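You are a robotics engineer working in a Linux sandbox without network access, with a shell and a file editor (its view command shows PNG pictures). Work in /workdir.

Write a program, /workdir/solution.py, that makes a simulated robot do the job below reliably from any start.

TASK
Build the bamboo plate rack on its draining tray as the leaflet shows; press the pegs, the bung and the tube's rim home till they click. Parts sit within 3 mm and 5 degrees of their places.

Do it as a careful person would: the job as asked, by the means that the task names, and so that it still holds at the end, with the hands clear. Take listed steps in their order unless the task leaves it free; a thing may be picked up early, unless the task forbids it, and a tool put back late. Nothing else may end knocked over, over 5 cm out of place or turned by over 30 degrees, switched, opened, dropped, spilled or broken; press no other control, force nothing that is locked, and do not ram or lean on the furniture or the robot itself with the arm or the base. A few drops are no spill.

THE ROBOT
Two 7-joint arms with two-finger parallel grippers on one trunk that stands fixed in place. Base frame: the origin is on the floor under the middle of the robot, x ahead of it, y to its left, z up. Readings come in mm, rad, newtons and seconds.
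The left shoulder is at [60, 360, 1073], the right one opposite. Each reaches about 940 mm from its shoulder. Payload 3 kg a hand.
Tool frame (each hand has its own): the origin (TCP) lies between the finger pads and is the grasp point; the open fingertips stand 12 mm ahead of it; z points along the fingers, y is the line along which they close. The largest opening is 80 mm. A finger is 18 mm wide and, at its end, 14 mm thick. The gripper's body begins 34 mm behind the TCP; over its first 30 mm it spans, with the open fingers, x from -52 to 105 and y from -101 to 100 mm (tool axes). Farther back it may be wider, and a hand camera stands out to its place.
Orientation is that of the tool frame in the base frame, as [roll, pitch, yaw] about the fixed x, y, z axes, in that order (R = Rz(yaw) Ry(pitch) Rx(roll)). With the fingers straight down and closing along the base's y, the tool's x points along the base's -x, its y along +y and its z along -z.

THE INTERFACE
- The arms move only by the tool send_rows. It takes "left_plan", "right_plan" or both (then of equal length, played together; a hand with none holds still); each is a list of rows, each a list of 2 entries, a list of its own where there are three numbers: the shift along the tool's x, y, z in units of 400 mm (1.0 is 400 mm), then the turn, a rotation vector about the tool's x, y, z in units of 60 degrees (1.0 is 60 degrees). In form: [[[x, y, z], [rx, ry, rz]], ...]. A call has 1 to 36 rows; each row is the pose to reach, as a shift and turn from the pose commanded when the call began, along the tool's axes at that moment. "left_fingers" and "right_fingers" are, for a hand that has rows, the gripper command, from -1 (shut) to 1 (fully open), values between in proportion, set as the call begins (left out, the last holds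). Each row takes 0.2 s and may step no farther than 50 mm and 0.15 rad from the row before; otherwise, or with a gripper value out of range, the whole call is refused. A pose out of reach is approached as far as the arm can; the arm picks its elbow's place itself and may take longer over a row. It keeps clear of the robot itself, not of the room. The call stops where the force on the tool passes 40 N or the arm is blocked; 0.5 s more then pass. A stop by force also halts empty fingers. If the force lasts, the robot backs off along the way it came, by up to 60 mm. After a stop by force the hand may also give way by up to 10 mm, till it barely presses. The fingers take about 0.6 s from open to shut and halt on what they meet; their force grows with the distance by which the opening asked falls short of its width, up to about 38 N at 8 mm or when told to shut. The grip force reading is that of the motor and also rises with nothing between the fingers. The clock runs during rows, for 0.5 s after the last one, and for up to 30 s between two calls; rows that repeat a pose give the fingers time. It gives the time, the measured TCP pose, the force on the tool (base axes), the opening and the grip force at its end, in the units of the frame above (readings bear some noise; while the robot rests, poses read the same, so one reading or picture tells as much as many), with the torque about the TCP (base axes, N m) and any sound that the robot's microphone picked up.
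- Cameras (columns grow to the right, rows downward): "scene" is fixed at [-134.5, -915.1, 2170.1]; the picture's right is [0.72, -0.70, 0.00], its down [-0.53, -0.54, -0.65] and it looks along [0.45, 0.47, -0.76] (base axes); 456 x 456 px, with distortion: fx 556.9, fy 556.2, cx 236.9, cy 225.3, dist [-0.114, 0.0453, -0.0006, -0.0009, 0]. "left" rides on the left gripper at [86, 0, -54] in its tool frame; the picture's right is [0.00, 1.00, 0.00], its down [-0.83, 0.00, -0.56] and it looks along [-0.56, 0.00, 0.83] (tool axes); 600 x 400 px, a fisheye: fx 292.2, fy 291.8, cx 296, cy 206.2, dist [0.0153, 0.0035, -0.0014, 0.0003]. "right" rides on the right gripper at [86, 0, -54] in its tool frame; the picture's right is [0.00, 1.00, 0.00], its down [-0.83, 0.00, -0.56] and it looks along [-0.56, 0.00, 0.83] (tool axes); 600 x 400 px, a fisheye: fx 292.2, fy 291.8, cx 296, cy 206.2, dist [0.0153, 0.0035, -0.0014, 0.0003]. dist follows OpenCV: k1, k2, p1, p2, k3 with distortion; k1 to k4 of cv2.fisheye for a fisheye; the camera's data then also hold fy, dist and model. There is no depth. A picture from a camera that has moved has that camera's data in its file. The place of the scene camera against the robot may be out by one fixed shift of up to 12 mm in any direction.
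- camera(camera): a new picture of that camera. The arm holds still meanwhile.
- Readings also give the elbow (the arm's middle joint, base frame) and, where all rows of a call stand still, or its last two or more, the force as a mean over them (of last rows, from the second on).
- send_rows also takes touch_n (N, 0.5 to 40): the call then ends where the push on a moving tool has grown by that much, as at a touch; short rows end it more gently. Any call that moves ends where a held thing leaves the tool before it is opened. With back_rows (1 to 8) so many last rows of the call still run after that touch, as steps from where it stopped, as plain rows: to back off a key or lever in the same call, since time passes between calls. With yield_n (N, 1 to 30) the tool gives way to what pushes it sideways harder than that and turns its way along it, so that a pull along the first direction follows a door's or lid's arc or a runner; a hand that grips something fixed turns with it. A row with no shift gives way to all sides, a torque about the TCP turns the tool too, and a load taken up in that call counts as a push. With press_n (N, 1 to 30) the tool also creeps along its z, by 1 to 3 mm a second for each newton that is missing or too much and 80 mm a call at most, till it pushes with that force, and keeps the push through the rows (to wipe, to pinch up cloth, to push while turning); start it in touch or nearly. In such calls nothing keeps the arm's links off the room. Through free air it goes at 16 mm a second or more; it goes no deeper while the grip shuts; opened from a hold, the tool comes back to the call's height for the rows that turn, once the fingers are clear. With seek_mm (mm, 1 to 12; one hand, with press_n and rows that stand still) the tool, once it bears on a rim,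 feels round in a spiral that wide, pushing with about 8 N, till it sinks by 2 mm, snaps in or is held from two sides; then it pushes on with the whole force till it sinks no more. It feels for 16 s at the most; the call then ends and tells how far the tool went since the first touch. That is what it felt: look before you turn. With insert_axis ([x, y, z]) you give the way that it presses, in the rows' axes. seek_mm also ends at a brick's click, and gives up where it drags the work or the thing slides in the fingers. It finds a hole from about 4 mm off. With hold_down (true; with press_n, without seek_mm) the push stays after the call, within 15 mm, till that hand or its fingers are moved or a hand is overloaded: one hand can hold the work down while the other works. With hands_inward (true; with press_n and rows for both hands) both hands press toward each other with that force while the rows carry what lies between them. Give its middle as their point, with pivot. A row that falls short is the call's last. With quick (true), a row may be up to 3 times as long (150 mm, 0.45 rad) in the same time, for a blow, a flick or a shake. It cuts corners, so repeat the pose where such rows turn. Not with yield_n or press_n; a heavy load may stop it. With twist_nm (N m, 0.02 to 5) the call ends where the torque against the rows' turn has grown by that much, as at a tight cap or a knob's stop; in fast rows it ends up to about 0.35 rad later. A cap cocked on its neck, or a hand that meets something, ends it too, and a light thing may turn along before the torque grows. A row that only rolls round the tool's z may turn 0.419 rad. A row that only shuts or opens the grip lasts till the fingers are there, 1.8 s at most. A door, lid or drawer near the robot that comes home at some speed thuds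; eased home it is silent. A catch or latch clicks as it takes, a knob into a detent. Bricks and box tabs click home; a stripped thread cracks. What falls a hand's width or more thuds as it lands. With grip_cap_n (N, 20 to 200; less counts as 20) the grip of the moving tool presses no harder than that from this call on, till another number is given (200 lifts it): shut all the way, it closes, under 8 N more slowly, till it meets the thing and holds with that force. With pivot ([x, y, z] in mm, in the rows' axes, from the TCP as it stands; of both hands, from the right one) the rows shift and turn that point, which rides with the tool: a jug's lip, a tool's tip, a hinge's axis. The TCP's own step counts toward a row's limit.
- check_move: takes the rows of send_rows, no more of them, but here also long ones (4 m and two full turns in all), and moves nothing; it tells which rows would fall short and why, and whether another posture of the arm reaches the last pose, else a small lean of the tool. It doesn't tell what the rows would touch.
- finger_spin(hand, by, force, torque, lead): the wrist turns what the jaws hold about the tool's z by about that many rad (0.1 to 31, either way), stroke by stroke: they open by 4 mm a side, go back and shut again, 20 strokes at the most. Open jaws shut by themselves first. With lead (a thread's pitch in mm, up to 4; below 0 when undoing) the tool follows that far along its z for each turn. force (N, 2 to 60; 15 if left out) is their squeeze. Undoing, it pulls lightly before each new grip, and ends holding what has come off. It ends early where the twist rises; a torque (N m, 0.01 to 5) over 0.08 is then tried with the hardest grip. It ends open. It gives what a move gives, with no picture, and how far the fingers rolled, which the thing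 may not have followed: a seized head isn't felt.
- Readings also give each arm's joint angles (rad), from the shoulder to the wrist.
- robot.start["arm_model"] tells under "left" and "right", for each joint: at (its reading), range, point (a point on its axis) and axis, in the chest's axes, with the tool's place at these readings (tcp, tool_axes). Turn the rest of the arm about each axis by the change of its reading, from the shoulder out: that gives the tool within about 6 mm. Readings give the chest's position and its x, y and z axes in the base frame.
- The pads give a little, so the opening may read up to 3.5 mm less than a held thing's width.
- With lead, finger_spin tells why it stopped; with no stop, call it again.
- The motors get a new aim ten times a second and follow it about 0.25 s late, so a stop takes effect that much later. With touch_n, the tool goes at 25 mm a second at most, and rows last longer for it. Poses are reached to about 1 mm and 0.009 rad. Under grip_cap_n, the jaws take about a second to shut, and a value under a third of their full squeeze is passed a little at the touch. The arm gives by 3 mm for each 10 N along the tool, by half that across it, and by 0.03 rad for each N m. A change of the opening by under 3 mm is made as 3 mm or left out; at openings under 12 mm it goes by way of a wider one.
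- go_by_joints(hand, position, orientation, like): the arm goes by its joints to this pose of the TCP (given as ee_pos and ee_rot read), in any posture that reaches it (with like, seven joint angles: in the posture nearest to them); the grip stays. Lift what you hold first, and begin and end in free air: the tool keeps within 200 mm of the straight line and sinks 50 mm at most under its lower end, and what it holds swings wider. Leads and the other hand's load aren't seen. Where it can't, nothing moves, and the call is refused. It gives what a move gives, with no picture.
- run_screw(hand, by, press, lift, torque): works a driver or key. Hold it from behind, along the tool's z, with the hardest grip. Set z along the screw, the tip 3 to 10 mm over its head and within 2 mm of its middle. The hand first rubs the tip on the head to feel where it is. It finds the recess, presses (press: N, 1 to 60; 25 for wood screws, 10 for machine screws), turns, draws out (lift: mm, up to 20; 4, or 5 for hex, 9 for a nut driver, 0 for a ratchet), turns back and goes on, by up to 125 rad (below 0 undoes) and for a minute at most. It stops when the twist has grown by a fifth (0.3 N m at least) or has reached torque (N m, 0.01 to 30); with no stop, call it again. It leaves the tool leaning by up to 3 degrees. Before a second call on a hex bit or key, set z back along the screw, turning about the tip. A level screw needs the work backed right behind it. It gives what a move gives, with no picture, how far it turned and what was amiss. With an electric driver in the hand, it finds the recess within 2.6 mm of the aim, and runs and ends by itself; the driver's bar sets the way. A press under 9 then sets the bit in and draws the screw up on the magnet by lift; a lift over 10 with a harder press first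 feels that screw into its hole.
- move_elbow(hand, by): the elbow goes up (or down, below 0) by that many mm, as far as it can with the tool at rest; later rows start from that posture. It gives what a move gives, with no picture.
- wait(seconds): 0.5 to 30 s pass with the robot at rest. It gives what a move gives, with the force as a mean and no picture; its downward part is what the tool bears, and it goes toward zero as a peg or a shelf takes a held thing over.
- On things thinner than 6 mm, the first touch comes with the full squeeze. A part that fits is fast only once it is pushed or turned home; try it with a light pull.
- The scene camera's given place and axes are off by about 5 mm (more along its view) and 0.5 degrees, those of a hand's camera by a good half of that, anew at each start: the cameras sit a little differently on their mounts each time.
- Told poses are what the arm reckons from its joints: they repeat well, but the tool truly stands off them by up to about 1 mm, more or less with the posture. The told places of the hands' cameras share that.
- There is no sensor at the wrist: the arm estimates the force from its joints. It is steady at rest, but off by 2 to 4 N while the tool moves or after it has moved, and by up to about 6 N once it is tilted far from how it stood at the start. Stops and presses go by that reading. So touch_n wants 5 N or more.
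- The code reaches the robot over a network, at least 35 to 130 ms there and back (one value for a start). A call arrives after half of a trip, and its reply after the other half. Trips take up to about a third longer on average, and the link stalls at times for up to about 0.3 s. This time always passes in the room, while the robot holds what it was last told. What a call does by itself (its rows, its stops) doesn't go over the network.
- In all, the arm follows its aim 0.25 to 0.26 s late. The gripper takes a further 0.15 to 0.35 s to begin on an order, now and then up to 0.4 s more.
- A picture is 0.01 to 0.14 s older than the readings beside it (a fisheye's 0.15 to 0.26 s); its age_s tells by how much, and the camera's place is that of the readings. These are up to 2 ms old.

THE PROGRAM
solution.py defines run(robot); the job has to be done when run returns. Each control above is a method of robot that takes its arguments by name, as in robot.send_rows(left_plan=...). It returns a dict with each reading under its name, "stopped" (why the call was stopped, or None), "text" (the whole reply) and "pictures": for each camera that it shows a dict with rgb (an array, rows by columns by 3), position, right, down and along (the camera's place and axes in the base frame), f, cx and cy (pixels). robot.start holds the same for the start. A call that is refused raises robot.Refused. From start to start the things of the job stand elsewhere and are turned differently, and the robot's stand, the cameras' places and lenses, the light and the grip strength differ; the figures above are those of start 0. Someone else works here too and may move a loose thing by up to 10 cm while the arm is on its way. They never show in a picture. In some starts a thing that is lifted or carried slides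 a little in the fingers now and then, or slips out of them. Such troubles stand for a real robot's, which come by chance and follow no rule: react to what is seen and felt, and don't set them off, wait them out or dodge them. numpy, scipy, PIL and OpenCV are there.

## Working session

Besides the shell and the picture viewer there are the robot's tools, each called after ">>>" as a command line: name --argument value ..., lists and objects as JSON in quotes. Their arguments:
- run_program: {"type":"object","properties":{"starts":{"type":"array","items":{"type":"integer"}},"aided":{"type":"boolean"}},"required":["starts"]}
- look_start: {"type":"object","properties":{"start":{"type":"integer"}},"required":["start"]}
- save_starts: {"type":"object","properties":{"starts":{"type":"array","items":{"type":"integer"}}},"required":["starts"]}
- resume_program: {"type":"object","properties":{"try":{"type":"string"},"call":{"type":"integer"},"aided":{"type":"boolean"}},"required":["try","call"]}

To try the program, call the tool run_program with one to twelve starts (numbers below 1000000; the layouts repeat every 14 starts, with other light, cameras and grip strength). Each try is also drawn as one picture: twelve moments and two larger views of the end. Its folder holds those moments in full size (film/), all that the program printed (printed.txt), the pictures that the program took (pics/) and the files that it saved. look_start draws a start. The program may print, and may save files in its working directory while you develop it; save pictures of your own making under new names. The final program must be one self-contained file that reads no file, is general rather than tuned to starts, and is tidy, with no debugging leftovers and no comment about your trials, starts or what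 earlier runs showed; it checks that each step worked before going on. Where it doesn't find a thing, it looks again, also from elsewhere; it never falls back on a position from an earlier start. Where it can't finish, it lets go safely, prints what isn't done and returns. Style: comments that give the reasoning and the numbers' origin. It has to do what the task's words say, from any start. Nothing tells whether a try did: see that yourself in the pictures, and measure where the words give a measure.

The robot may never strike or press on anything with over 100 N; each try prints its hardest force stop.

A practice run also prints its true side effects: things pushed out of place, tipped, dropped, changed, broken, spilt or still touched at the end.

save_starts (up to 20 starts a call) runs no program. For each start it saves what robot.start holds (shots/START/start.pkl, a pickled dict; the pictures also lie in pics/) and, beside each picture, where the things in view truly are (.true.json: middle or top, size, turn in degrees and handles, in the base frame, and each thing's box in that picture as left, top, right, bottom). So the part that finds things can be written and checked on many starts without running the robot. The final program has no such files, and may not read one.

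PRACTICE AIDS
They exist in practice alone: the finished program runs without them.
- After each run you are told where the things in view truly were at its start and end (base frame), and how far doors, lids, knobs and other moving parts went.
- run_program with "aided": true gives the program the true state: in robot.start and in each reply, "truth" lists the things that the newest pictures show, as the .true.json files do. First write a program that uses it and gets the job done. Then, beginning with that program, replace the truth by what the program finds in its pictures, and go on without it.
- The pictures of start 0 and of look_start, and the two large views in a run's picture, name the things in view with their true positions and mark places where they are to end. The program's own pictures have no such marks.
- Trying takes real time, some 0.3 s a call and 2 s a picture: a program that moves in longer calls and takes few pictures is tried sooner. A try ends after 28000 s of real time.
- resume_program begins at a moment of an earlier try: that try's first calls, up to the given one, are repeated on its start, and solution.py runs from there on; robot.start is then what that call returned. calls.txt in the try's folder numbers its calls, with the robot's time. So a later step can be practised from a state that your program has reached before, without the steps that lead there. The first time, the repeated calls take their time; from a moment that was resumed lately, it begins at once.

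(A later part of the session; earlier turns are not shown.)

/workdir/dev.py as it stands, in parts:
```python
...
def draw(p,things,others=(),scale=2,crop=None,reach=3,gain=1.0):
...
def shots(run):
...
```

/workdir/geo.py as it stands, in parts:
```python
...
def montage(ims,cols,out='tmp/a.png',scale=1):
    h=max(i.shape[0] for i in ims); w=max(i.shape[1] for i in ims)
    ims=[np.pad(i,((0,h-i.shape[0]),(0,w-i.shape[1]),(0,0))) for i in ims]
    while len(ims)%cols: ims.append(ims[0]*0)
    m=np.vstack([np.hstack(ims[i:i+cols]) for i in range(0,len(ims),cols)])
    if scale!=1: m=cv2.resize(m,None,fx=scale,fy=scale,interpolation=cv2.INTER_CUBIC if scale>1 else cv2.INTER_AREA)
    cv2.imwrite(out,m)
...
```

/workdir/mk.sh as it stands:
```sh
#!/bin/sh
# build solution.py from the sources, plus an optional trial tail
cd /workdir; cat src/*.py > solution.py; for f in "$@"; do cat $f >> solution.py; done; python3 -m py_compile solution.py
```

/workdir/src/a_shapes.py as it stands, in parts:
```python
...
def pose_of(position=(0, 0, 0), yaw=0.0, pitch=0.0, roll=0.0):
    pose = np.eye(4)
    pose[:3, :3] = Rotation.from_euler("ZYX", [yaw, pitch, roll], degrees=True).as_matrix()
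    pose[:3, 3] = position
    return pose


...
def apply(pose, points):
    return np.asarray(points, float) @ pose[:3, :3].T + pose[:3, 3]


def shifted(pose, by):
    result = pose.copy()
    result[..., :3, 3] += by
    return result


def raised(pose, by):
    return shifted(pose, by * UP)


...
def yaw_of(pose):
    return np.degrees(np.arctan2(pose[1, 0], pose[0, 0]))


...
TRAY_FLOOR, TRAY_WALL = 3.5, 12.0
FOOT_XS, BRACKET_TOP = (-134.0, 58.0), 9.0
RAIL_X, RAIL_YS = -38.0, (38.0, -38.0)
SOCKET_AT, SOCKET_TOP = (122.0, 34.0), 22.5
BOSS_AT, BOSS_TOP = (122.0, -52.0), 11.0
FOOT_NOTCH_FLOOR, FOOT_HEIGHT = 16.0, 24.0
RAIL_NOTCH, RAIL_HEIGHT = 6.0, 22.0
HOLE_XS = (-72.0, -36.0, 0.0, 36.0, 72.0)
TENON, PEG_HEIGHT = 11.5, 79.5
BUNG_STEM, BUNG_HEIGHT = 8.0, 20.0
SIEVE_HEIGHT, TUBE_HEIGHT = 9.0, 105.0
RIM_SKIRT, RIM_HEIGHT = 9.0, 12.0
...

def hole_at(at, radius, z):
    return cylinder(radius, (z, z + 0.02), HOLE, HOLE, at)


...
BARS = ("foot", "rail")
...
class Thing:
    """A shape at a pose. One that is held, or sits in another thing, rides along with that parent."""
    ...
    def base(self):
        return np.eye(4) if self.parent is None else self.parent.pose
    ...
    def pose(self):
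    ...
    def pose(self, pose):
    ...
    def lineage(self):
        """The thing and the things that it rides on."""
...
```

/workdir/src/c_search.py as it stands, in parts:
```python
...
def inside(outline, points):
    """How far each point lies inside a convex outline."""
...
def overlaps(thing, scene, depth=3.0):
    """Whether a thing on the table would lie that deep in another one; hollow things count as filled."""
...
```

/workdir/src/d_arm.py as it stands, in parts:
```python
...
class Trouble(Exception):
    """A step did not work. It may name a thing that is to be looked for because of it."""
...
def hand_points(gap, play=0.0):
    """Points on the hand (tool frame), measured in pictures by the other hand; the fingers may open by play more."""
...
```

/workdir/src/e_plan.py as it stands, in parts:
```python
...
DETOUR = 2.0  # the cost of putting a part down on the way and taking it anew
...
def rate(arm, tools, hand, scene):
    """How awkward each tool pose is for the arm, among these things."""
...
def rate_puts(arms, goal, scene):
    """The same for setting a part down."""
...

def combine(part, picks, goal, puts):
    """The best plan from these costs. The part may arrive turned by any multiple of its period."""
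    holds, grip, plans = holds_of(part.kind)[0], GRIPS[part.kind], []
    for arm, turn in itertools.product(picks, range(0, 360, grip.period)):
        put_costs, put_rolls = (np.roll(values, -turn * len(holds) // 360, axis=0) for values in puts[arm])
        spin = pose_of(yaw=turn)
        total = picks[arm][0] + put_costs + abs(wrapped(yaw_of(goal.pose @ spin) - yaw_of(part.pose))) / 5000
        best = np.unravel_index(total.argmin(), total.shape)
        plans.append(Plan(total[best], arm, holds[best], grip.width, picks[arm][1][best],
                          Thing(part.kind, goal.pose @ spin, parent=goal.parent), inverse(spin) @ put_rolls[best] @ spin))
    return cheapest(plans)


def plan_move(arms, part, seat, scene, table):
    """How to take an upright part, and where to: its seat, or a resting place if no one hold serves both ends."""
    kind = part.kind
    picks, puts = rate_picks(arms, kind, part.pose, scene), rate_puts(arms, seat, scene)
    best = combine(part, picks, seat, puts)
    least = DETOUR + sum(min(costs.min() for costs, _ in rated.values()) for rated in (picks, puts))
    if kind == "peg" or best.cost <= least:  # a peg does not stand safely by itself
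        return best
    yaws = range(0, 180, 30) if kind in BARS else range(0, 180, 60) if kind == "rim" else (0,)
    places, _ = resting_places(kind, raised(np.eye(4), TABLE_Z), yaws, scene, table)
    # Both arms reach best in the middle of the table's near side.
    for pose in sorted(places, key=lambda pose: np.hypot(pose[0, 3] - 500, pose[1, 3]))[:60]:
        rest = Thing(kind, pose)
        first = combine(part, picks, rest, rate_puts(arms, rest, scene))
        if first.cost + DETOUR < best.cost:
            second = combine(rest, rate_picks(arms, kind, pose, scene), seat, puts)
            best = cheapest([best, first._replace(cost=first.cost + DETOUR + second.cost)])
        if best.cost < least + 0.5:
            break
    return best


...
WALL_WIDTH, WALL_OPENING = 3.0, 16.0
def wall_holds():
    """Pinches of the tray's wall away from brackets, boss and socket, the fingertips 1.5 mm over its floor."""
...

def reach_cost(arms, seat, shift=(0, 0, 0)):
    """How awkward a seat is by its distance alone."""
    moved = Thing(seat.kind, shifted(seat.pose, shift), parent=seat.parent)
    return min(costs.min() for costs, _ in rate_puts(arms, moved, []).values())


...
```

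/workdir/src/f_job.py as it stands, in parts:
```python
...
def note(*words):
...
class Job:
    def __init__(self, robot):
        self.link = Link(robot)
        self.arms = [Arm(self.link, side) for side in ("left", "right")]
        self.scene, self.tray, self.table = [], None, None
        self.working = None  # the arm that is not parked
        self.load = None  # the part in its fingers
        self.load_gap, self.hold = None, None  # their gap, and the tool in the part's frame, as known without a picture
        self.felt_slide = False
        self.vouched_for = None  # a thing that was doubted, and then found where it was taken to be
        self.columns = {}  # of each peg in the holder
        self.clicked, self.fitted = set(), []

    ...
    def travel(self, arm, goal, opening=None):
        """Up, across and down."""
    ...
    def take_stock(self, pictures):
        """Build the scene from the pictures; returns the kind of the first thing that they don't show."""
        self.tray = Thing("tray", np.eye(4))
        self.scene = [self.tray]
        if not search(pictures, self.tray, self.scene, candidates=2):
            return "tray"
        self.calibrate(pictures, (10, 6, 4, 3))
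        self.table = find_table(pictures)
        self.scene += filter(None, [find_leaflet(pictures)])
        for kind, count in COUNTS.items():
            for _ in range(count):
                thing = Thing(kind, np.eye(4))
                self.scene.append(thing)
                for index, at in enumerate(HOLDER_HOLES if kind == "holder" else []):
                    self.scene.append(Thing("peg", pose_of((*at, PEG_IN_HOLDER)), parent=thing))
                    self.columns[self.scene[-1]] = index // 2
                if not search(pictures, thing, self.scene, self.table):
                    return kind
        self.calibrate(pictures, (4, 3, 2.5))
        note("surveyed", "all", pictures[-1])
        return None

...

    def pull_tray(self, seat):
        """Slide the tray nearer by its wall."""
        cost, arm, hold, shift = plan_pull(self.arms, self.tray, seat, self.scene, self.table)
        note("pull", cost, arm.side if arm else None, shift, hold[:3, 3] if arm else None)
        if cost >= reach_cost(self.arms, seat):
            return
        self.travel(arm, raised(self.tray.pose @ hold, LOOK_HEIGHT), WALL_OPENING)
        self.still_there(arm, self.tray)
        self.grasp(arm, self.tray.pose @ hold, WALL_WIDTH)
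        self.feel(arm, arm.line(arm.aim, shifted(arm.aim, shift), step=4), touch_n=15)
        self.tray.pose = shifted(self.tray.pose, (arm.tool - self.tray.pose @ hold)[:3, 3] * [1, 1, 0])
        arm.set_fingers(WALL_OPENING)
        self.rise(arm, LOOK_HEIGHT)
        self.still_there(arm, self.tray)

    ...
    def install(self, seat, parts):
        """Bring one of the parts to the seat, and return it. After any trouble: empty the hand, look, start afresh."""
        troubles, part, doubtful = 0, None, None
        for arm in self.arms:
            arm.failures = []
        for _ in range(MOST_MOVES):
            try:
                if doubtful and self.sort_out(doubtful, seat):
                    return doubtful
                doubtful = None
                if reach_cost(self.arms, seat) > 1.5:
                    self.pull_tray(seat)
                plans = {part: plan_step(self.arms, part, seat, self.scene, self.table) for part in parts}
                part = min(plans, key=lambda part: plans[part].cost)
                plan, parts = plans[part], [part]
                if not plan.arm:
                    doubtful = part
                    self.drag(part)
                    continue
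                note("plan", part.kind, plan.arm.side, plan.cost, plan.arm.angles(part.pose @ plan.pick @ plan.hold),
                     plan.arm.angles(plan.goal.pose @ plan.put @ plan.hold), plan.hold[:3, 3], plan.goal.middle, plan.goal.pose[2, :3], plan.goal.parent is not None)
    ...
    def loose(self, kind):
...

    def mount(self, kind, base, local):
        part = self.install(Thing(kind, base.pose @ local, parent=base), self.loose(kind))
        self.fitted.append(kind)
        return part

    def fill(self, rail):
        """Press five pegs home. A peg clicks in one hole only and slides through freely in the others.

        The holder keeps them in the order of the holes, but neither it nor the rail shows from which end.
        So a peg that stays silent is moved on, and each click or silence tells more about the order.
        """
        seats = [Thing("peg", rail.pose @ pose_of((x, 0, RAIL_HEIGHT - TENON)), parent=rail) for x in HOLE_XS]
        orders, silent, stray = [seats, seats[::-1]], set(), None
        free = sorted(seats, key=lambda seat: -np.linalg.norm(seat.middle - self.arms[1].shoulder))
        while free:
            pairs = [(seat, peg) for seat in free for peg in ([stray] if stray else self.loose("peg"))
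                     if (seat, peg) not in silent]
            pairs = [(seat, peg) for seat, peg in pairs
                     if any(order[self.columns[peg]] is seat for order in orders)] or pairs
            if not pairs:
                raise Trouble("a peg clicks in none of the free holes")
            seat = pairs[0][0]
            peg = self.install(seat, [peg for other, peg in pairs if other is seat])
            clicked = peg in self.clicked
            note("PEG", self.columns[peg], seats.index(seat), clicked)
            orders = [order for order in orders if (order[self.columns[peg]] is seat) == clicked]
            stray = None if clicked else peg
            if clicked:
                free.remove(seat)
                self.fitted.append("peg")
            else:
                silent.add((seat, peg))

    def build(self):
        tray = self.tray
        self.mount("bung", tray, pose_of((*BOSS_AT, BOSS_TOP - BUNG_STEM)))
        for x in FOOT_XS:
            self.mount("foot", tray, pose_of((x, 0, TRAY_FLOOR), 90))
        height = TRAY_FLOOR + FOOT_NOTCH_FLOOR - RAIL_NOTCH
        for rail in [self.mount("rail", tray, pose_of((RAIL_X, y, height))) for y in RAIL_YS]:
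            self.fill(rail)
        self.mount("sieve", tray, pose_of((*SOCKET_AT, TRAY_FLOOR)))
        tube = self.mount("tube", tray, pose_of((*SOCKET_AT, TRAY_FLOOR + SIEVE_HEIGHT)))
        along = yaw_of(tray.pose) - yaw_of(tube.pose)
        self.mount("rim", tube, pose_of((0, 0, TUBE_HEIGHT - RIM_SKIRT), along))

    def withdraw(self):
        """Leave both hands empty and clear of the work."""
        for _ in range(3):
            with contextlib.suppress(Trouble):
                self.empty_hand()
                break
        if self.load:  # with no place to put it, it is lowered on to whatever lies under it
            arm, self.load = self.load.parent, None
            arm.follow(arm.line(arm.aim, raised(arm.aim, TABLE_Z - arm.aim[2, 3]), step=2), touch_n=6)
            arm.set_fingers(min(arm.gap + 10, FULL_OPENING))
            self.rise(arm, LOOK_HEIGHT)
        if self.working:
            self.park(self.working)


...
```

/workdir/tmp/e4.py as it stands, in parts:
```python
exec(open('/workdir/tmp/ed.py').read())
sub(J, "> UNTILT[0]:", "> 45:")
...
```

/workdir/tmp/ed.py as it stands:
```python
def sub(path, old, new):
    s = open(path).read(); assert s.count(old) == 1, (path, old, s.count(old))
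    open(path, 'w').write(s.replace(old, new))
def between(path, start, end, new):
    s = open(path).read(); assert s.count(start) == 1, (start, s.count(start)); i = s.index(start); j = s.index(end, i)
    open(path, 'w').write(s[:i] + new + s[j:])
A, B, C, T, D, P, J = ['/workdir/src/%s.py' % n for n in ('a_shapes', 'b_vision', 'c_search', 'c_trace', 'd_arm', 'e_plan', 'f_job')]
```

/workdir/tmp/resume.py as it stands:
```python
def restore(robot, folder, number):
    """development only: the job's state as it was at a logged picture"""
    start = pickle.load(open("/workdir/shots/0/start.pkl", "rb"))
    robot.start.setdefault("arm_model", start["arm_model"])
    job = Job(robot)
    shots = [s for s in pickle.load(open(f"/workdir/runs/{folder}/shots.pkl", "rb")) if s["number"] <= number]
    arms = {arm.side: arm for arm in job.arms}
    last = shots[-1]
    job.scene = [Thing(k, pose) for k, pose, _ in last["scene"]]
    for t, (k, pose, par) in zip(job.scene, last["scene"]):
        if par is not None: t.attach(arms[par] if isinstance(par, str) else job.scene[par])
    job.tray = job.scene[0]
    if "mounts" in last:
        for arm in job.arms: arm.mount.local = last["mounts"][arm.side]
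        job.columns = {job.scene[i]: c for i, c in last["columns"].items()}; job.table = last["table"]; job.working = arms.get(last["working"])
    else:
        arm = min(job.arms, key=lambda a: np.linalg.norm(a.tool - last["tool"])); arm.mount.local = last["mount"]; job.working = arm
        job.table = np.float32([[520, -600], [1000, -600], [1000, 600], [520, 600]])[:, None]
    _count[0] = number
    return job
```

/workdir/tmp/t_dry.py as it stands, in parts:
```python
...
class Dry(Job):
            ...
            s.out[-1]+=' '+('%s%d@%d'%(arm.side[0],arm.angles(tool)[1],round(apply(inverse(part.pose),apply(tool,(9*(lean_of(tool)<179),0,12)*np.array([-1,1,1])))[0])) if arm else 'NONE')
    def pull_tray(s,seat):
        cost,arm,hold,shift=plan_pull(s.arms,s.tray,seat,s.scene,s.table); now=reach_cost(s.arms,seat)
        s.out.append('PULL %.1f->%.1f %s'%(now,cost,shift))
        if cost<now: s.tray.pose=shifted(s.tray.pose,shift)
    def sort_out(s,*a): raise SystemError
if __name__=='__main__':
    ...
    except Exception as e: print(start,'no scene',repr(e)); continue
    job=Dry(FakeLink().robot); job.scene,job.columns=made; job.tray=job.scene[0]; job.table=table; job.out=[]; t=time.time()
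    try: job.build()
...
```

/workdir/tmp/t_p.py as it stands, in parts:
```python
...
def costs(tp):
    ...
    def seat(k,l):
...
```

```bash
cd /workdir && cat > tmp/e5.py <<'E'
exec(open('/workdir/tmp/ed.py').read())
sub(A, '''

def hole_at(at, radius, z):''', '''
# Where the leaflet puts the parts: pegs on their rail, the rim on the tube, all others on the tray.
SEATS = {"bung": [pose_of((*BOSS_AT, BOSS_TOP - BUNG_STEM))],
         "foot": [pose_of((x, 0, TRAY_FLOOR), 90) for x in FOOT_XS],
         "rail": [pose_of((RAIL_X, y, TRAY_FLOOR + FOOT_NOTCH_FLOOR - RAIL_NOTCH)) for y in RAIL_YS],
         "peg": [pose_of((x, 0, RAIL_HEIGHT - TENON)) for x in HOLE_XS],
         "sieve": [pose_of((*SOCKET_AT, TRAY_FLOOR))],
         "tube": [pose_of((*SOCKET_AT, TRAY_FLOOR + SIEVE_HEIGHT))],
         "rim": [pose_of((0, 0, TUBE_HEIGHT - RIM_SKIRT))]}


def hole_at(at, radius, z):''')
s=open(P).read(); i=s.index("def reach_cost(arms, seat")
open(P,'w').write(s[:i]+'''def reach_cost(arms, pose):
    """How awkward the worst seat would be with the tray at this pose. The hand brings the sieve past the pegs."""
    tray = Thing("tray", pose)
    pegs = [Thing("peg", pose @ rail @ peg) for rail in SEATS["rail"] for peg in SEATS["peg"]]
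    return max(least_of(rate_puts(arms, Thing(kind, pose @ seat, parent=tray), [tray] + pegs * (kind == "sieve")))
               for kind in ("bung", "foot", "rail", "sieve") for seat in SEATS[kind])


def plan_pull(arms, tray, scene, table):
    """A short, free slide of the tray that brings all seats into easy reach, if one is needed: arm, hold and shift."""
    best = (reach_cost(arms, tray.pose), None, None, None)
    if best[0] < 1.2:
        return best[1:]
    others, tools = [thing for thing in scene if tray not in thing.lineage()], tray.pose @ wall_holds()
    hand = hand_points(WALL_OPENING)
    starts = {arm: rate(arm, tools, hand, [thing for thing in scene if thing is not tray]) for arm in arms}
    for length, heading in itertools.product((32, 46, 60, 80), range(135, 226, 15)):
        shift = apply(pose_of(yaw=heading), (length, 0, 0))
        cost = (length / 100) ** 2 + 2 * (length > 50)  # the tray should stay within 5 cm of its place
        on_way = [Thing("tray", shifted(tray.pose, share * shift)) for share in (0.5, 1)]
        if (cost >= best[0] or inside(table, on_way[-1].points).min() < 5
                or any(overlaps(thing, others, depth=-4.0) for thing in on_way)):
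            continue
        cost += reach_cost(arms, on_way[-1].pose)
        for arm in arms if cost < best[0] else ():
            rated = cost + np.maximum(starts[arm], rate(arm, shifted(tools, shift), hand, others))
            best = min(best, (rated.min(), arm, wall_holds()[rated.argmin()], shift), key=lambda entry: entry[0])
    return best[1:]
''')
sub(P, '''def combine(part, picks, goal, puts):''', '''def least_of(rated):
    return min(costs.min() for costs, _ in rated.values())


def combine(part, picks, goal, puts):''')
sub(P, '''    least = DETOUR + sum(min(costs.min() for costs, _ in rated.values()) for rated in (picks, puts))
''', '''    least = DETOUR + least_of(picks) + least_of(puts)
    if np.isinf(least_of(puts)):
        raise Trouble(f"no hand can get at the {kind}'s place")
''')
between(J, "    def pull_tray(self, seat):", "        self.travel(arm, raised(self.tray.pose @ hold", '''    def pull_tray(self):
        """Slide the tray nearer by its wall, if it stands too far off."""
        arm, hold, shift = plan_pull(self.arms, self.tray, self.scene, self.table)
        if not arm:
            return
        note("pull", arm.side, shift, hold[:3, 3])
''')
sub(J, '''                if reach_cost(self.arms, seat) > 1.5:
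                    self.pull_tray(seat)
''', '''                if seat.kind in BARS + ("bung",):  # once pegs stand, no hand gets at the tray's wall
                    self.pull_tray()
''')
sub(J, '''        seats = [Thing("peg", rail.pose @ pose_of((x, 0, RAIL_HEIGHT - TENON)), parent=rail) for x in HOLE_XS]
''', '''        seats = [Thing("peg", rail.pose @ local, parent=rail) for local in SEATS["peg"]]
''')
between(J, "    def mount(self, kind, base, local):", "    def fill(self, rail):", '''    def mount(self, kind, base, yaw=0.0):
        """Fill all seats of this kind on the base; returns the parts."""
        parts = []
        for local in SEATS[kind]:
            parts.append(self.install(Thing(kind, base.pose @ local @ pose_of(yaw=yaw), parent=base), self.loose(kind)))
            self.fitted.append(kind)
        return parts

''')
between(J, "    def build(self):", "    def withdraw(self):", '''    def build(self):
        """The leaflet's steps, in their order."""
        self.mount("bung", self.tray)
        self.mount("foot", self.tray)
        for rail in self.mount("rail", self.tray):
            self.fill(rail)
        self.mount("sieve", self.tray)
        tube, = self.mount("tube", self.tray)
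        self.mount("rim", tube, yaw_of(self.tray.pose) - yaw_of(tube.pose))  # with its bar along the tray

''')
s=open('/workdir/tmp/t_dry.py').read(); i=s.index("    def pull_tray("); j=s.index("    def sort_out")
s=s[:i]+'''    def pull_tray(s):
        t=time.time(); arm,hold,shift=plan_pull(s.arms,s.tray,s.scene,s.table)
        if arm:
            now=reach_cost(s.arms,s.tray.pose); s.tray.pose=shifted(s.tray.pose,shift)
            s.out.append('PULL %.1f->%.1f %s %s %.0fs'%(now,reach_cost(s.arms,s.tray.pose),arm.side,shift,time.time()-t))
'''+s[j:]
open('/workdir/tmp/t_dry.py','w').write(s)
E
python3 tmp/e5.py; (./py tmp/t_dry.py 4 10 7 > tmp/d1.txt &  ./py tmp/t_dry.py 11 12 8 > tmp/d2.txt; wait); cat tmp/d1.txt tmp/d2.txt | sed 's/| pe[^|]*//g' | cut -c1-520
```

```text
4 40s PULL inf->1.5 left [-44.43 -11.91   0.  ] 11s | buR 0.0 t0 push:l0 | PULL 1.5->0.4 left [-30.91  -8.28   0.  ] 12s | foR 0.7 t0 o62 r0/6 l26@-62 r20@62 | foL 0.1 t20 o0 r0@-62 l0@62 | raL 0.1 t20 o0 r20@-90 l0@90 | raL 0.0 t0 o0 l0@-90 l26@90 | siR 0.0 t0 push:l0 | tuR 0.1 t27 | riR 0.5 t0 push:l0
10 21s PULL 1.4->0.4 left [-32.   0.   0.] 7s | buR 0.1 t19 push:r0 | foL 0.4 t0 o0 r0/6 l0@-62 l0@62 | foL 0.1 t19 o15 r19@-62 l0@62 | raL 0.1 t0 o-30 l0@-90 l26@90 | raL 0.0 t0 o0 l0@-90 r0@90 | siR 0.1 t19 push:r20 | tuR 0.1 t20 | riR 0.6 t20 push:r20
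7 18s buR 0.0 t0 push:r0 | foL 0.5 t19 o15 r0/6 l0@-62 l19@62 | foR 0.2 t0 o-62 r0@-62 r19@62 | raL>rest 3.3 t0 o0 | raR 1.3 t0 o-60 r0/6 r19@-90 l19@90 | raL 0.2 t0 o-60 l0@-90 r0@90 | siR 0.1 t19 push:r20 | tuR 0.1 t19 | riR 0.6 t19 push:r19
11 30s PULL inf->0.5 left [-39.84 -23.     0.  ] 14s | buR 0.0 t0 push:l0 | foR 1.4 t0 o-62 r0/6 r19@-62 r34@62 | foL 0.0 t0 o0 l0@-62 r0@62 | raL 0.2 t27 o30 r19@-90 r0@90 | raL 0.2 t0 o-60 l0@-90 r27@90 | siR 0.1 t20 push:r0 | tuR 0.0 t0 | riR 1.2 t33 push:r0
12 32s PULL inf->0.4 left [-32.53  32.53   0.  ] 15s | buL 0.1 t26 push:l27 | foL 0.4 t0 o0 r0/6 l0@-62 l0@62 | foL 0.3 t0 o-62 l0@-62 l0@62 | raL 0.0 t0 o0 l0@-90 l0@90 | raL 0.0 t0 o0 l0@-90 l0@90 | siR>rest 3.5 t34 | siL 0.2 t19 push:l19 | tuR>rest 2.8 t50 | tuL 0.1 t19 | riR>rest 2.6 t0 | riL 0.6 t20 push:l19
8 22s buR 0.1 t20 push:l0 | foL 0.4 t0 o0 r0/6 l0@-62 l0@62 | foL 0.2 t0 o-62 l0@-62 l26@62 | raL 0.2 t0 o-45 l0@-90 l19@90 | raL 0.0 t0 o0 l0@-90 l0@90 | siR 0.1 t20 push:r0 | tuR 0.0 t0 | riR 0.6 t0 push:r0
```

```bash
cd /workdir && cat > tmp/e6.py <<'E'
exec(open('/workdir/tmp/ed.py').read())
sub(P, "def plan_pull(arms, tray, scene, table):", "def plan_pull(arms, tray, origin, scene, table):")
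sub(P, "(32, 46, 60, 80), range(135", "(32, 47, 60, 80), range(135")
sub(P, '''        cost = (length / 100) ** 2 + 2 * (length > 50)  # the tray should stay within 5 cm of its place
''', '''        # If it can be helped, the tray stays within 5 cm of where it was found.
        cost = (length / 100) ** 2 + 3 * (np.linalg.norm(tray.middle + shift - origin) > 50)
''')
sub(J, "plan_pull(self.arms, self.tray, self.scene, self.table)", "plan_pull(self.arms, self.tray, self.tray_origin, self.scene, self.table)")
sub(J, "self.scene, self.tray, self.table = [], None, None\n", "self.scene, self.table = [], None\n        self.tray, self.tray_origin = None, None\n")
sub(J, '''        note("surveyed",''', '''        self.tray_origin = self.tray.middle
        note("surveyed",''')
s=open('/workdir/tmp/t_dry.py').read()
s=s.replace("plan_pull(s.arms,s.tray,s.scene","plan_pull(s.arms,s.tray,s.tray_origin,s.scene").replace("job.tray=job.scene[0];","job.tray=job.scene[0]; job.tray_origin=job.tray.middle;")
open('/workdir/tmp/t_dry.py','w').write(s)
s=open('/workdir/tmp/resume.py').read()
s=s.replace("job.tray = job.scene[0]\n","job.tray = job.scene[0]; job.tray_origin = job.tray.middle\n")
open('/workdir/tmp/resume.py','w').write(s)
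E
python3 tmp/e6.py; ./py tmp/t_dry.py 4 | sed 's/| pe[^|]*//g' | cut -c1-520; ./mk.sh tmp/log.py
```

```text
4 25s PULL inf->1.4 left [-45.4  -12.16   0.  ] 10s | buR 0.0 t0 push:l0 | foR 2.2 t0 o62 r0/12 l39@-62 r19@62 | foL 0.1 t20 o15 r0@-62 l0@62 | raL 0.1 t20 o15 r19@-90 l0@90 | raL 0.1 t0 o-30 l0@-90 l39@90 | siR 0.0 t0 push:l0 | tuR 0.1 t27 | riR 0.5 t0 push:l0
```

>>> run_program --starts '[32,38,39,54]'

```text
start 32: the program ran to its end; ended at 1196 s after 527 calls; force stops 0; side effects: none; picture: runs/036_start32/film.png
truly, at the start (base frame, mm): draining tray middle [763.0, -51.0, 751.0], turned -179.0 degrees; rack foot middle [832.0, 93.0, 752.0], turned -3.0 degrees; rack rail middle [760.0, 245.0, 751.0], turned 0.0 degrees; rack foot middle [609.0, 151.0, 752.0], turned 151.0 degrees; rack rail middle [711.0, 373.0, 751.0], turned 135.0 degrees; drain sieve middle [583.0, -537.0, 744.0], turned -25.0 degrees; chopstick tube middle [892.0, -231.0, 792.0], turned -20.0 degrees; rack peg middle [717.0, -385.0, 784.0], turned -68.0 degrees; rack peg middle [758.0, -368.0, 784.0], turned -68.0 degrees; rack peg middle [799.0, -352.0, 784.0], turned -68.0 degrees; rack peg middle [839.0, -335.0, 784.0], turned -68.0 degrees; rack peg middle [880.0, -318.0, 784.0], turned -68.0 degrees; rack peg middle [734.0, -426.0, 784.0], turned -68.0 degrees; rack peg middle [775.0, -409.0, 784.0], turned -68.0 degrees; rack peg middle [816.0, -392.0, 784.0], turned -68.0 degrees; rack peg middle [856.0, -376.0, 784.0], turned -68.0 degrees
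truly, at the end (base frame, mm): draining tray middle [726.0, -66.0, 751.0], turned -178.0 degrees; rack foot middle [668.0, -68.0, 756.0], turned 92.0 degrees; rack rail middle [762.0, -28.0, 765.0], turned 2.0 degrees; rack foot middle [860.0, -63.0, 756.0], turned -88.0 degrees; rack rail middle [765.0, -103.0, 765.0], turned 2.0 degrees; chopstick tube middle [606.0, -103.0, 805.0], turned -23.0 degrees; rack peg middle [693.0, -105.0, 804.0], turned -74.0 degrees; rack peg middle [727.0, -29.0, 804.0], turned -73.0 degrees; rack peg middle [763.0, -28.0, 804.0], turned -73.0 degrees; rack peg middle [801.0, -102.0, 804.0], turned -103.0 degrees; rack peg middle [834.0, -26.0, 804.0], turned -104.0 degrees; rack peg middle [690.0, -30.0, 804.0], turned -59.0 degrees; rack peg middle [729.0, -104.0, 804.0], turned -73.0 degrees; rack peg middle [765.0, -103.0, 804.0], turned -73.0 degrees; rack peg middle [798.0, -27.0, 804.0], turned -28.0 degrees; rack peg middle [837.0, -101.0, 804.0], turned -43.0 degrees
The rack is built.

start 38: the program ran to its end; ended at 1235 s after 553 calls; force stops 1, the hardest at 44 N; side effects: none; picture: runs/036_start38/film.png
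truly, at the start (base frame, mm): draining tray middle [788.0, 2.0, 751.0], turned -78.0 degrees; rack foot middle [774.0, 240.0, 752.0], turned 3.0 degrees; rack rail middle [690.0, 491.0, 751.0], turned -17.0 degrees; rack foot middle [615.0, 227.0, 752.0], turned -80.0 degrees; rack rail middle [820.0, 343.0, 751.0], turned 170.0 degrees; drain sieve middle [603.0, -461.0, 744.0], turned 57.0 degrees; chopstick tube middle [844.0, -416.0, 792.0], turned -60.0 degrees; rack peg middle [636.0, -227.0, 784.0], turned -92.0 degrees; rack peg middle [680.0, -228.0, 784.0], turned -92.0 degrees; rack peg middle [724.0, -230.0, 784.0], turned -92.0 degrees; rack peg middle [768.0, -231.0, 784.0], turned -92.0 degrees; rack peg middle [812.0, -232.0, 784.0], turned -92.0 degrees; rack peg middle [635.0, -271.0, 784.0], turned -92.0 degrees; rack peg middle [679.0, -272.0, 784.0], turned -92.0 degrees; rack peg middle [723.0, -274.0, 784.0], turned -92.0 degrees; rack peg middle [767.0, -275.0, 784.0], turned -92.0 degrees
truly, at the end (base frame, mm): draining tray middle [759.0, 2.0, 751.0], turned -78.0 degrees; rack foot middle [731.0, 133.0, 756.0], turned -168.0 degrees; rack rail middle [789.0, 46.0, 765.0], turned -78.0 degrees; rack foot middle [771.0, -55.0, 756.0], turned -168.0 degrees; rack rail middle [714.0, 31.0, 765.0], turned 102.0 degrees; chopstick tube middle [817.0, -110.0, 805.0], turned -63.0 degrees; rack peg middle [774.0, 117.0, 804.0], turned -63.0 degrees; rack peg middle [781.0, 82.0, 804.0], turned 12.0 degrees; rack peg middle [789.0, 46.0, 804.0], turned -3.0 degrees; rack peg middle [797.0, 12.0, 804.0], turned -3.0 degrees; rack peg middle [804.0, -24.0, 804.0], turned -18.0 degrees; rack peg middle [730.0, -40.0, 804.0], turned -93.0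 degrees; rack peg middle [722.0, -4.0, 804.0], turned -93.0 degrees; rack peg middle [714.0, 31.0, 804.0], turned -93.0 degrees; rack peg middle [707.0, 66.0, 804.0], turned -93.0 degrees; rack peg middle [699.0, 101.0, 804.0], turned -93.0 degrees
The rack is built.

start 39: the program ran to its end; ended at 1210 s after 545 calls; force stops 0; side effects: none; picture: runs/036_start39/film.png
truly, at the start (base frame, mm): draining tray middle [766.0, -76.0, 751.0], turned 174.0 degrees; rack foot middle [650.0, 157.0, 752.0], turned 53.0 degrees; rack rail middle [841.0, 336.0, 751.0], turned -177.0 degrees; rack foot middle [809.0, 220.0, 752.0], turned -33.0 degrees; rack rail middle [674.0, 420.0, 751.0], turned 15.0 degrees; drain sieve middle [684.0, -437.0, 744.0], turned 36.0 degrees; chopstick tube middle [771.0, -439.0, 792.0], turned -71.0 degrees; rack peg middle [610.0, -285.0, 784.0], turned -74.0 degrees; rack peg middle [652.0, -273.0, 784.0], turned -74.0 degrees; rack peg middle [694.0, -261.0, 784.0], turned -74.0 degrees; rack peg middle [737.0, -249.0, 784.0], turned -74.0 degrees; rack peg middle [779.0, -237.0, 784.0], turned -74.0 degrees; rack peg middle [622.0, -328.0, 784.0], turned -74.0 degrees; rack peg middle [664.0, -316.0, 784.0], turned -74.0 degrees; rack peg middle [706.0, -303.0, 784.0], turned -74.0 degrees; rack peg middle [749.0, -291.0, 784.0], turned -74.0 degrees
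truly, at the end (base frame, mm): draining tray middle [726.0, -91.0, 751.0], turned 176.0 degrees; rack foot middle [859.0, -99.0, 756.0], turned 86.0 degrees; rack rail middle [766.0, -55.0, 765.0], turned 176.0 degrees; rack foot middle [668.0, -86.0, 756.0], turned -94.0 degrees; rack rail middle [761.0, -130.0, 765.0], turned 176.0 degrees; chopstick tube middle [603.0, -116.0, 805.0], turned -71.0 degrees; rack peg middle [833.0, -135.0, 804.0], turned -80.0 degrees; rack peg middle [802.0, -57.0, 804.0], turned -79.0 degrees; rack peg middle [766.0, -55.0, 804.0], turned -79.0 degrees; rack peg middle [730.0, -52.0, 804.0], turned -79.0 degrees; rack peg middle [695.0, -49.0, 804.0], turned -79.0 degrees; rack peg middle [838.0, -60.0, 804.0], turned -49.0 degrees; rack peg middle [797.0, -133.0, 804.0], turned -79.0 degrees; rack peg middle [761.0, -130.0, 804.0], turned -79.0 degrees; rack peg middle [725.0, -127.0, 804.0], turned -79.0 degrees; rack peg middle [689.0, -125.0, 804.0], turned -79.0 degrees
The rack is built.

start 54: the program ran to its end; ended at 719 s after 306 calls; force stops 0; side effects: none; picture: runs/036_start54/film.png
truly, at the start (base frame, mm): draining tray middle [764.0, 93.0, 751.0], turned -8.0 degrees; rack foot middle [636.0, 330.0, 752.0], turned -16.0 degrees; rack rail middle [816.0, 408.0, 751.0], turned -177.0 degrees; rack foot middle [876.0, 313.0, 752.0], turned 165.0 degrees; rack rail middle [797.0, 484.0, 751.0], turned 15.0 degrees; drain sieve middle [921.0, -418.0, 744.0], turned -144.0 degrees; chopstick tube middle [957.0, -329.0, 792.0], turned 111.0 degrees; rack peg middle [670.0, -199.0, 784.0], turned -92.0 degrees; rack peg middle [714.0, -201.0, 784.0], turned -92.0 degrees; rack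 peg middle [758.0, -203.0, 784.0], turned -92.0 degrees; rack peg middle [802.0, -204.0, 784.0], turned -92.0 degrees; rack peg middle [845.0, -206.0, 784.0], turned -92.0 degrees; rack peg middle [668.0, -243.0, 784.0], turned -92.0 degrees; rack peg middle [712.0, -245.0, 784.0], turned -92.0 degrees; rack peg middle [756.0, -247.0, 784.0], turned -92.0 degrees; rack peg middle [800.0, -248.0, 784.0], turned -92.0 degrees
truly, at the end (base frame, mm): draining tray middle [733.0, 98.0, 751.0], turned -8.0 degrees; rack foot middle [600.0, 117.0, 756.0], turned -98.0 degrees; rack rail middle [816.0, 408.0, 751.0], turned -177.0 degrees; rack foot middle [791.0, 89.0, 759.0], turned 82.0 degrees; rack rail middle [797.0, 484.0, 751.0], turned 15.0 degrees; drain sieve middle [921.0, -418.0, 744.0], turned -144.0 degrees; chopstick tube middle [957.0, -329.0, 792.0], turned 111.0 degrees; rack peg middle [670.0, -199.0, 784.0], turned -92.0 degrees; rack peg middle [714.0, -201.0, 784.0], turned -92.0 degrees; rack peg middle [758.0, -203.0, 784.0], turned -92.0 degrees; rack peg middle [802.0, -204.0, 784.0], turned -92.0 degrees; rack peg middle [845.0, -206.0, 784.0], turned -92.0 degrees; rack peg middle [668.0, -243.0, 784.0], turned -92.0 degrees; rack peg middle [712.0, -245.0, 784.0], turned -92.0 degrees; rack peg middle [756.0, -247.0, 784.0], turned -92.0 degrees; rack peg middle [800.0, -248.0, 784.0], turned -92.0 degrees
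Not finished: the foot does not sit right. Still to be fitted: tube x 1, rail x 2, foot x 1, rim x 1, sieve x 1, peg x 10
```

```bash
cd /workdir && ./st 036 | cut -c1-1900; grep -n -B6 -A3 "hardest at 44" runs/036_start38/log.txt | head -14 | cut -c1-260
```

```text
036_start32 pull left [-45.4  -12.16   0.  ] [-40.   -93.5   19.35] | buR 2.8 !24 | foR <foot slip> {[735.09 -35.94 755.5 ] [-0. -0. 1.] pic79} | foR 2.3 (1.4 0.84) poke1.42 poke6.32 <foot does not sit right> {[855.64 -62.2 755.51] [-0. -0. 1.] pic110} poke6.31 | foR -1.5 (0.8 0.55) poke0.51 poke0.31 | foL 3.6 3.5 3.8 4.7 3.6 3.8 3.7 2.6 3.1 6.3 6.7 6.1 4.0 0.3 (0.8 0.92) poke1.00 poke0.90 | raL 0.9 (0.7 0.97) poke0.41 poke0.58 | raL 0.6 (0.9 0.96) poke1.08 poke1.09 | peR 12.0 -0.1 | pe*4 | peR 12.0 10.6 ~4.80 !15 | peR 11.9 0.0 | pe*2 | peR 12.0 10.6 ~1.90 !15 | pe*2 | siR 1.0 poke0.51 | tuR 0.4 (1.3 0.66) | riR 2.2 !24
036_start38 pull left [-32.   0.   0.] [-90.  -93.5  17. ] | buR 2.5 !24 | foL <foot slip> {[746.11 193.65 750. ] [0. 1. 0.] pic77} | foL>rest down-0.59 {[660.8 320.01 750. ] [-0. 1. -0.] pic97} | foL>rest down0.10 {[617.8 402.13 815. ] [-1. 0. 0.] pic121} | foL>rest down0.46 {[659.91 319.67 752. ] [ 0. -0. 1.] pic144} | foL 0.8 (1.0 0.97) poke1.00 poke1.10 | foL 4.0 3.9 0.3 (0.5 0.86) poke0.72 poke0.90 | raL <rail is not where it was> {[633.67 519.65 751.01] [ 0. -0. 1.] pic207} | raL 2.2 (1.3 0.91) poke0.78 poke0.90 | raL 0.3 (0.7 0.87) poke0.78 poke1.02 | pe*3 | peR 16.5 16.8 11.6 7.5 !36 | pe*1 | peR 11.9 0.0 | pe*1 | peR 12.0 11.8 11.3 7.3 !15 | pe*1 | peR 16.1 12.1 7.2 !15 | peR 11.8 7.4 !24 | siR -0.2 poke0.64 | tuR 0.8 (1.4 0.54) | riR 1.9 !24
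036_start39 pull left [-45.4  -12.16   0.  ] [-40.   -93.5   19.98] | buR 7.3 6.9 7.3 8.2 2.1 !24 | foR 5.3 1.5 (1.1 0.91) poke2.14 poke6.92 <foot does not sit right> {[ 855.51 -101.05 758.37] [-0.03 0.02 1. ] pic99} | foR 1.4 (1.0 0.86) poke6.91 <foot does not sit right> {[ 857.18 -102.24 758.31] [ 0.03 -0.03 1. ] pic126} | foR 4.9 4.5 4.4 4.5 0.9 (1.5 0.90) poke2.03 poke7.01 <foot does not sit right> {[ 858.67 -102.51 758.18] [ 0.04 -0.03 1. ] pic165} | foR 1.4 (1.9 0.79) poke1.93 poke6.81 <foot does not sit right> {[ 861.79 -101.42 758.21] [ 0.04 -0.03 1. ] pic196} | foR 1.1 (0.9 0.88) poke1.03 poke1.01 | foL 0.3 (1.1 0.94) poke1.00 poke0.84 | raL 0.8 (1.0 0.94) poke1.11 poke0.97 | raL 0.7 (0.5 0.99) poke0.78 poke0.90 | pe*9 | peR 12.1 11.4 6.7 !15 | siR 2.5 2.3 0.8 poke0.78 | tuR 0.3 (1.8 0.70) | riR 2.0 !24
036_start54 pull left [-30.91   8.28   0.  ] [-90.  -93.5  17. ] | buL 2.6 !24 | foL -0.5 (0.4 0.67) poke1.10 poke1.00 | foL 1.7 (0.8 0.76) poke1.90 poke7.24 <foot does not sit right> {[791.37 87.64 755.5 ] [0. 0. 1.] pic111} poke7.34 | foL -0.7 (0.6 0.74) poke2.00 poke6.64 <foot does not sit right> {[790.16 87.55 755.5 ] [0. 0. 1.] pic144} poke6.84 | foL 0.1 (0.6 0.77) poke1.90 poke6.94 <foot does not sit right> {[789.73 87.69 755.5 ] [0. 0. 1.] pic178} poke6.84 | foL -0.1 (0.5 0.76) poke1.90 poke6.74 <foot does not sit right> {[789.85 87.74 755.5 ] [0. 0. 1.] pic211} poke6.84 | foL -0.5 (0.7 0.77) poke1.81 poke6.64 <foot does not sit right> {[789.92 87.4 755.5 ] [0. 0. 1.] pic244} poke6.74 | foL -0.0 (0.9 0.71) poke1.81 poke6.74 <foot does not sit right> {[789.89 87.53 755.5 ] [0. 0. 1.] pic278} poke6.44 | foL -0.0 (0.7 0.73) poke1.51 poke6.54 <foot does not sit right>
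584-   #348 t798.0 send r n4  p[797.9  11.7 885.2] F[-2.1  0.6  0.6] q3=0.04 gap21.6 
585-   #349 t800.6 send r n8 {'fingers': -1.0} p[800.2  11.5 881.5] F[-2.   2.   2.7] q3=0.43 gap0.0 
586-   #350 t805.2 send r n20 {'touch_n': 24} p[800.5  11.5 861.9] F[-1.2  1.4  8.4] q3=0.41 gap0.0 
587-   #351 t809.0 send r n16 {'touch_n': 24} p[802.8  15.4 861.9] F[-1.7  1.6  5.3] q3=0.41 gap0.0 stopped in row 16 (right hand): TOUCH
588-pressed peg 24 5.04 0
589-   #352 t813.6 send r n20 {'touch_n': 36} p[804.7  17.8 860.4] F[-0.5  0.5 34.8] q3=0.40 gap0.0 
590:   #353 t814.7 send r n5 {'touch_n': 36} p[806.1  17.9 857.7] F[-0.4  3.1  6.1] q3=0.40 gap0.0 heard: snap | stops so far: 1, the hardest at 44 N | stopped in row 1 (right hand): the force on the tool passed its limit at 44 N (the readings are from after t
591-pressed peg 36 0.84 1
592:   #354 t816.1 send r n4  p[806.4  17.4 902.2] F[-0.5  1.6  0.6] q3=0.42 gap0.0 stops so far: 1, the hardest at 44 N
593-PEG 3 3 True
594-plan peg right 0.96 [118.25  40.    -0.  ] [191.92  40.     0.  ] [ 0.    0.   64.98] [802.69 -23.75 803.26] [-0.  0.  1.] True
595:   #355 t821.6 send r n20 {'fingers': -0.47} p[ 810.1 -233.5  871.8] F[-2.1  2.4  1.1] q3=0.00 gap21.1 stops so far: 1, the hardest at 44 N
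596:   #356 t822.8 send r n3 {'fingers': -0.47} p[ 810.1 -233.5  853.6] F[-1.1  1.   0.7] q3=-0.00 gap21.1 stops so far: 1, the hardest at 44 N
597-   fits holder ((0.90 115.03))
```

```bash
cd /workdir && awk '/^plan foot/{c++} c==2||c==3||c==4' runs/036_start54/log.txt | grep -v '^   #\|^   view\|^round\|^   fits\|^refit' | cut -c1-200; cat > tmp/t_b.py <<'E'
from dev import *
S=shots('036_start54'); ims=[]
for p in [p for p in S if p.what in('sight','placed') and p.kind=='foot'][2:6]:
    im=draw(p,[t for t in p.scene if t.kind in('foot','tray')],scale=1.5,gain=1.2); cv2.putText(im,f'{p.number} {p.what}',(5,22),0,0.7,(0,0,255),2); ims.append(im)
montage(ims,2)
E
./py tmp/t_b.py
```

```text
plan foot left 0.25 [-15.13   0.    -0.  ] [-98.33  -0.     0.  ] [-62.   0.  20.] [790.23  88.09 755.5 ] [0. 0. 1.] True
gripped 19.20 ([0.27 0.21 0.3 ] [-0.21  0.17 -0.14])
held foot 0.75 ([ 1.54  0.22 -0.35] [-0.03  0.1   0.09]) pic89
sight foot ([ 0.54  0.07 -0.28] [-0.04 -0.07  0.1 ]) ([-0.02  0.05 -0.  ] [-0.    0.    0.01]) (0.74 31.06) (0.84 149.13) pic89
tap foot 1.74 [0. 0.] [ 0.58 -0.19]
placed foot 0.82 ([-0.16  0.37 -0.03] [0.18 0.11 0.31]) 0.76 pic95
pressed foot 8 1.90 0
pressed foot 8 7.24 0
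TROUBLE the foot does not sit right
   trace foot 0.99 [792.21  86.58 759.02] [-0.13 -0.99  0.05]
found foot ((foot True)) [791.37  87.64 755.5 ] [0. 0. 1.] pic111
pressed foot 8 7.34 0
plan foot left 0.24 [-97.86  -0.     0.  ] [-98.17  -0.     0.  ] [-62.   0.  20.] [790.98  87.53 755.5 ] [0. 0. 1.] True
gripped 19.50 ([ 0.49 -0.35  0.4 ] [-0.09 -0.28 -0.11])
held foot 0.81 ([ 1.55 -0.56  1.92] [-0.03 -0.92  0.06]) pic122
sight foot ([ 0.37 -0.02  0.02] [-0.02 -0.06  0.08]) ([ 0.05  0.02 -0.  ] [-0.  0.  0.]) (0.81 27.51) (0.86 151.05) pic122
tap foot -0.68 [0. 0.] [ 0.2  -0.42]
placed foot 0.61 ([ 0.08  0.56 -0.02] [0.06 0.12 0.01]) 0.74 pic128
pressed foot 8 2.00 0
pressed foot 8 6.64 0
TROUBLE the foot does not sit right
   trace foot 0.99 [790.47  85.59 756.16] [ 0.13  0.99 -0.01]
found foot ((foot True)) [790.16  87.55 755.5 ] [0. 0. 1.] pic144
pressed foot 8 6.84 0
plan foot left 0.24 [-97.95  -0.     0.  ] [-97.96  -0.     0.  ] [-62.   0.  20.] [789.62  87.71 755.5 ] [0. 0. 1.] True
gripped 19.50 ([-0.24  0.12  0.1 ] [-0.02  0.   -0.08])
held foot 0.78 ([ 1.26 -0.57  0.98] [-0.07 -0.73  0.1 ]) pic155
sight foot ([ 0.43 -0.01  0.05] [-0.07 -0.06  0.07]) ([ 0.14  0.03 -0.  ] [-0.   -0.    0.01]) (0.80 27.85) (0.81 152.97) pic155
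tap foot 0.07 [0. 0.] [ 0.31 -0.7 ]
placed foot 0.56 ([-0.22 -0.01 -0.2 ] [-0.13 -0.18  0.04]) 0.77 pic161
pressed foot 8 1.90 0
pressed foot 8 6.94 0
TROUBLE the foot does not sit right
   trace foot 0.98 [789.69  85.77 758.03] [ 0.14  0.99 -0.01]
found foot ((foot True)) [789.73  87.69 755.5 ] [0. 0. 1.] pic178
pressed foot 8 6.84 0
```

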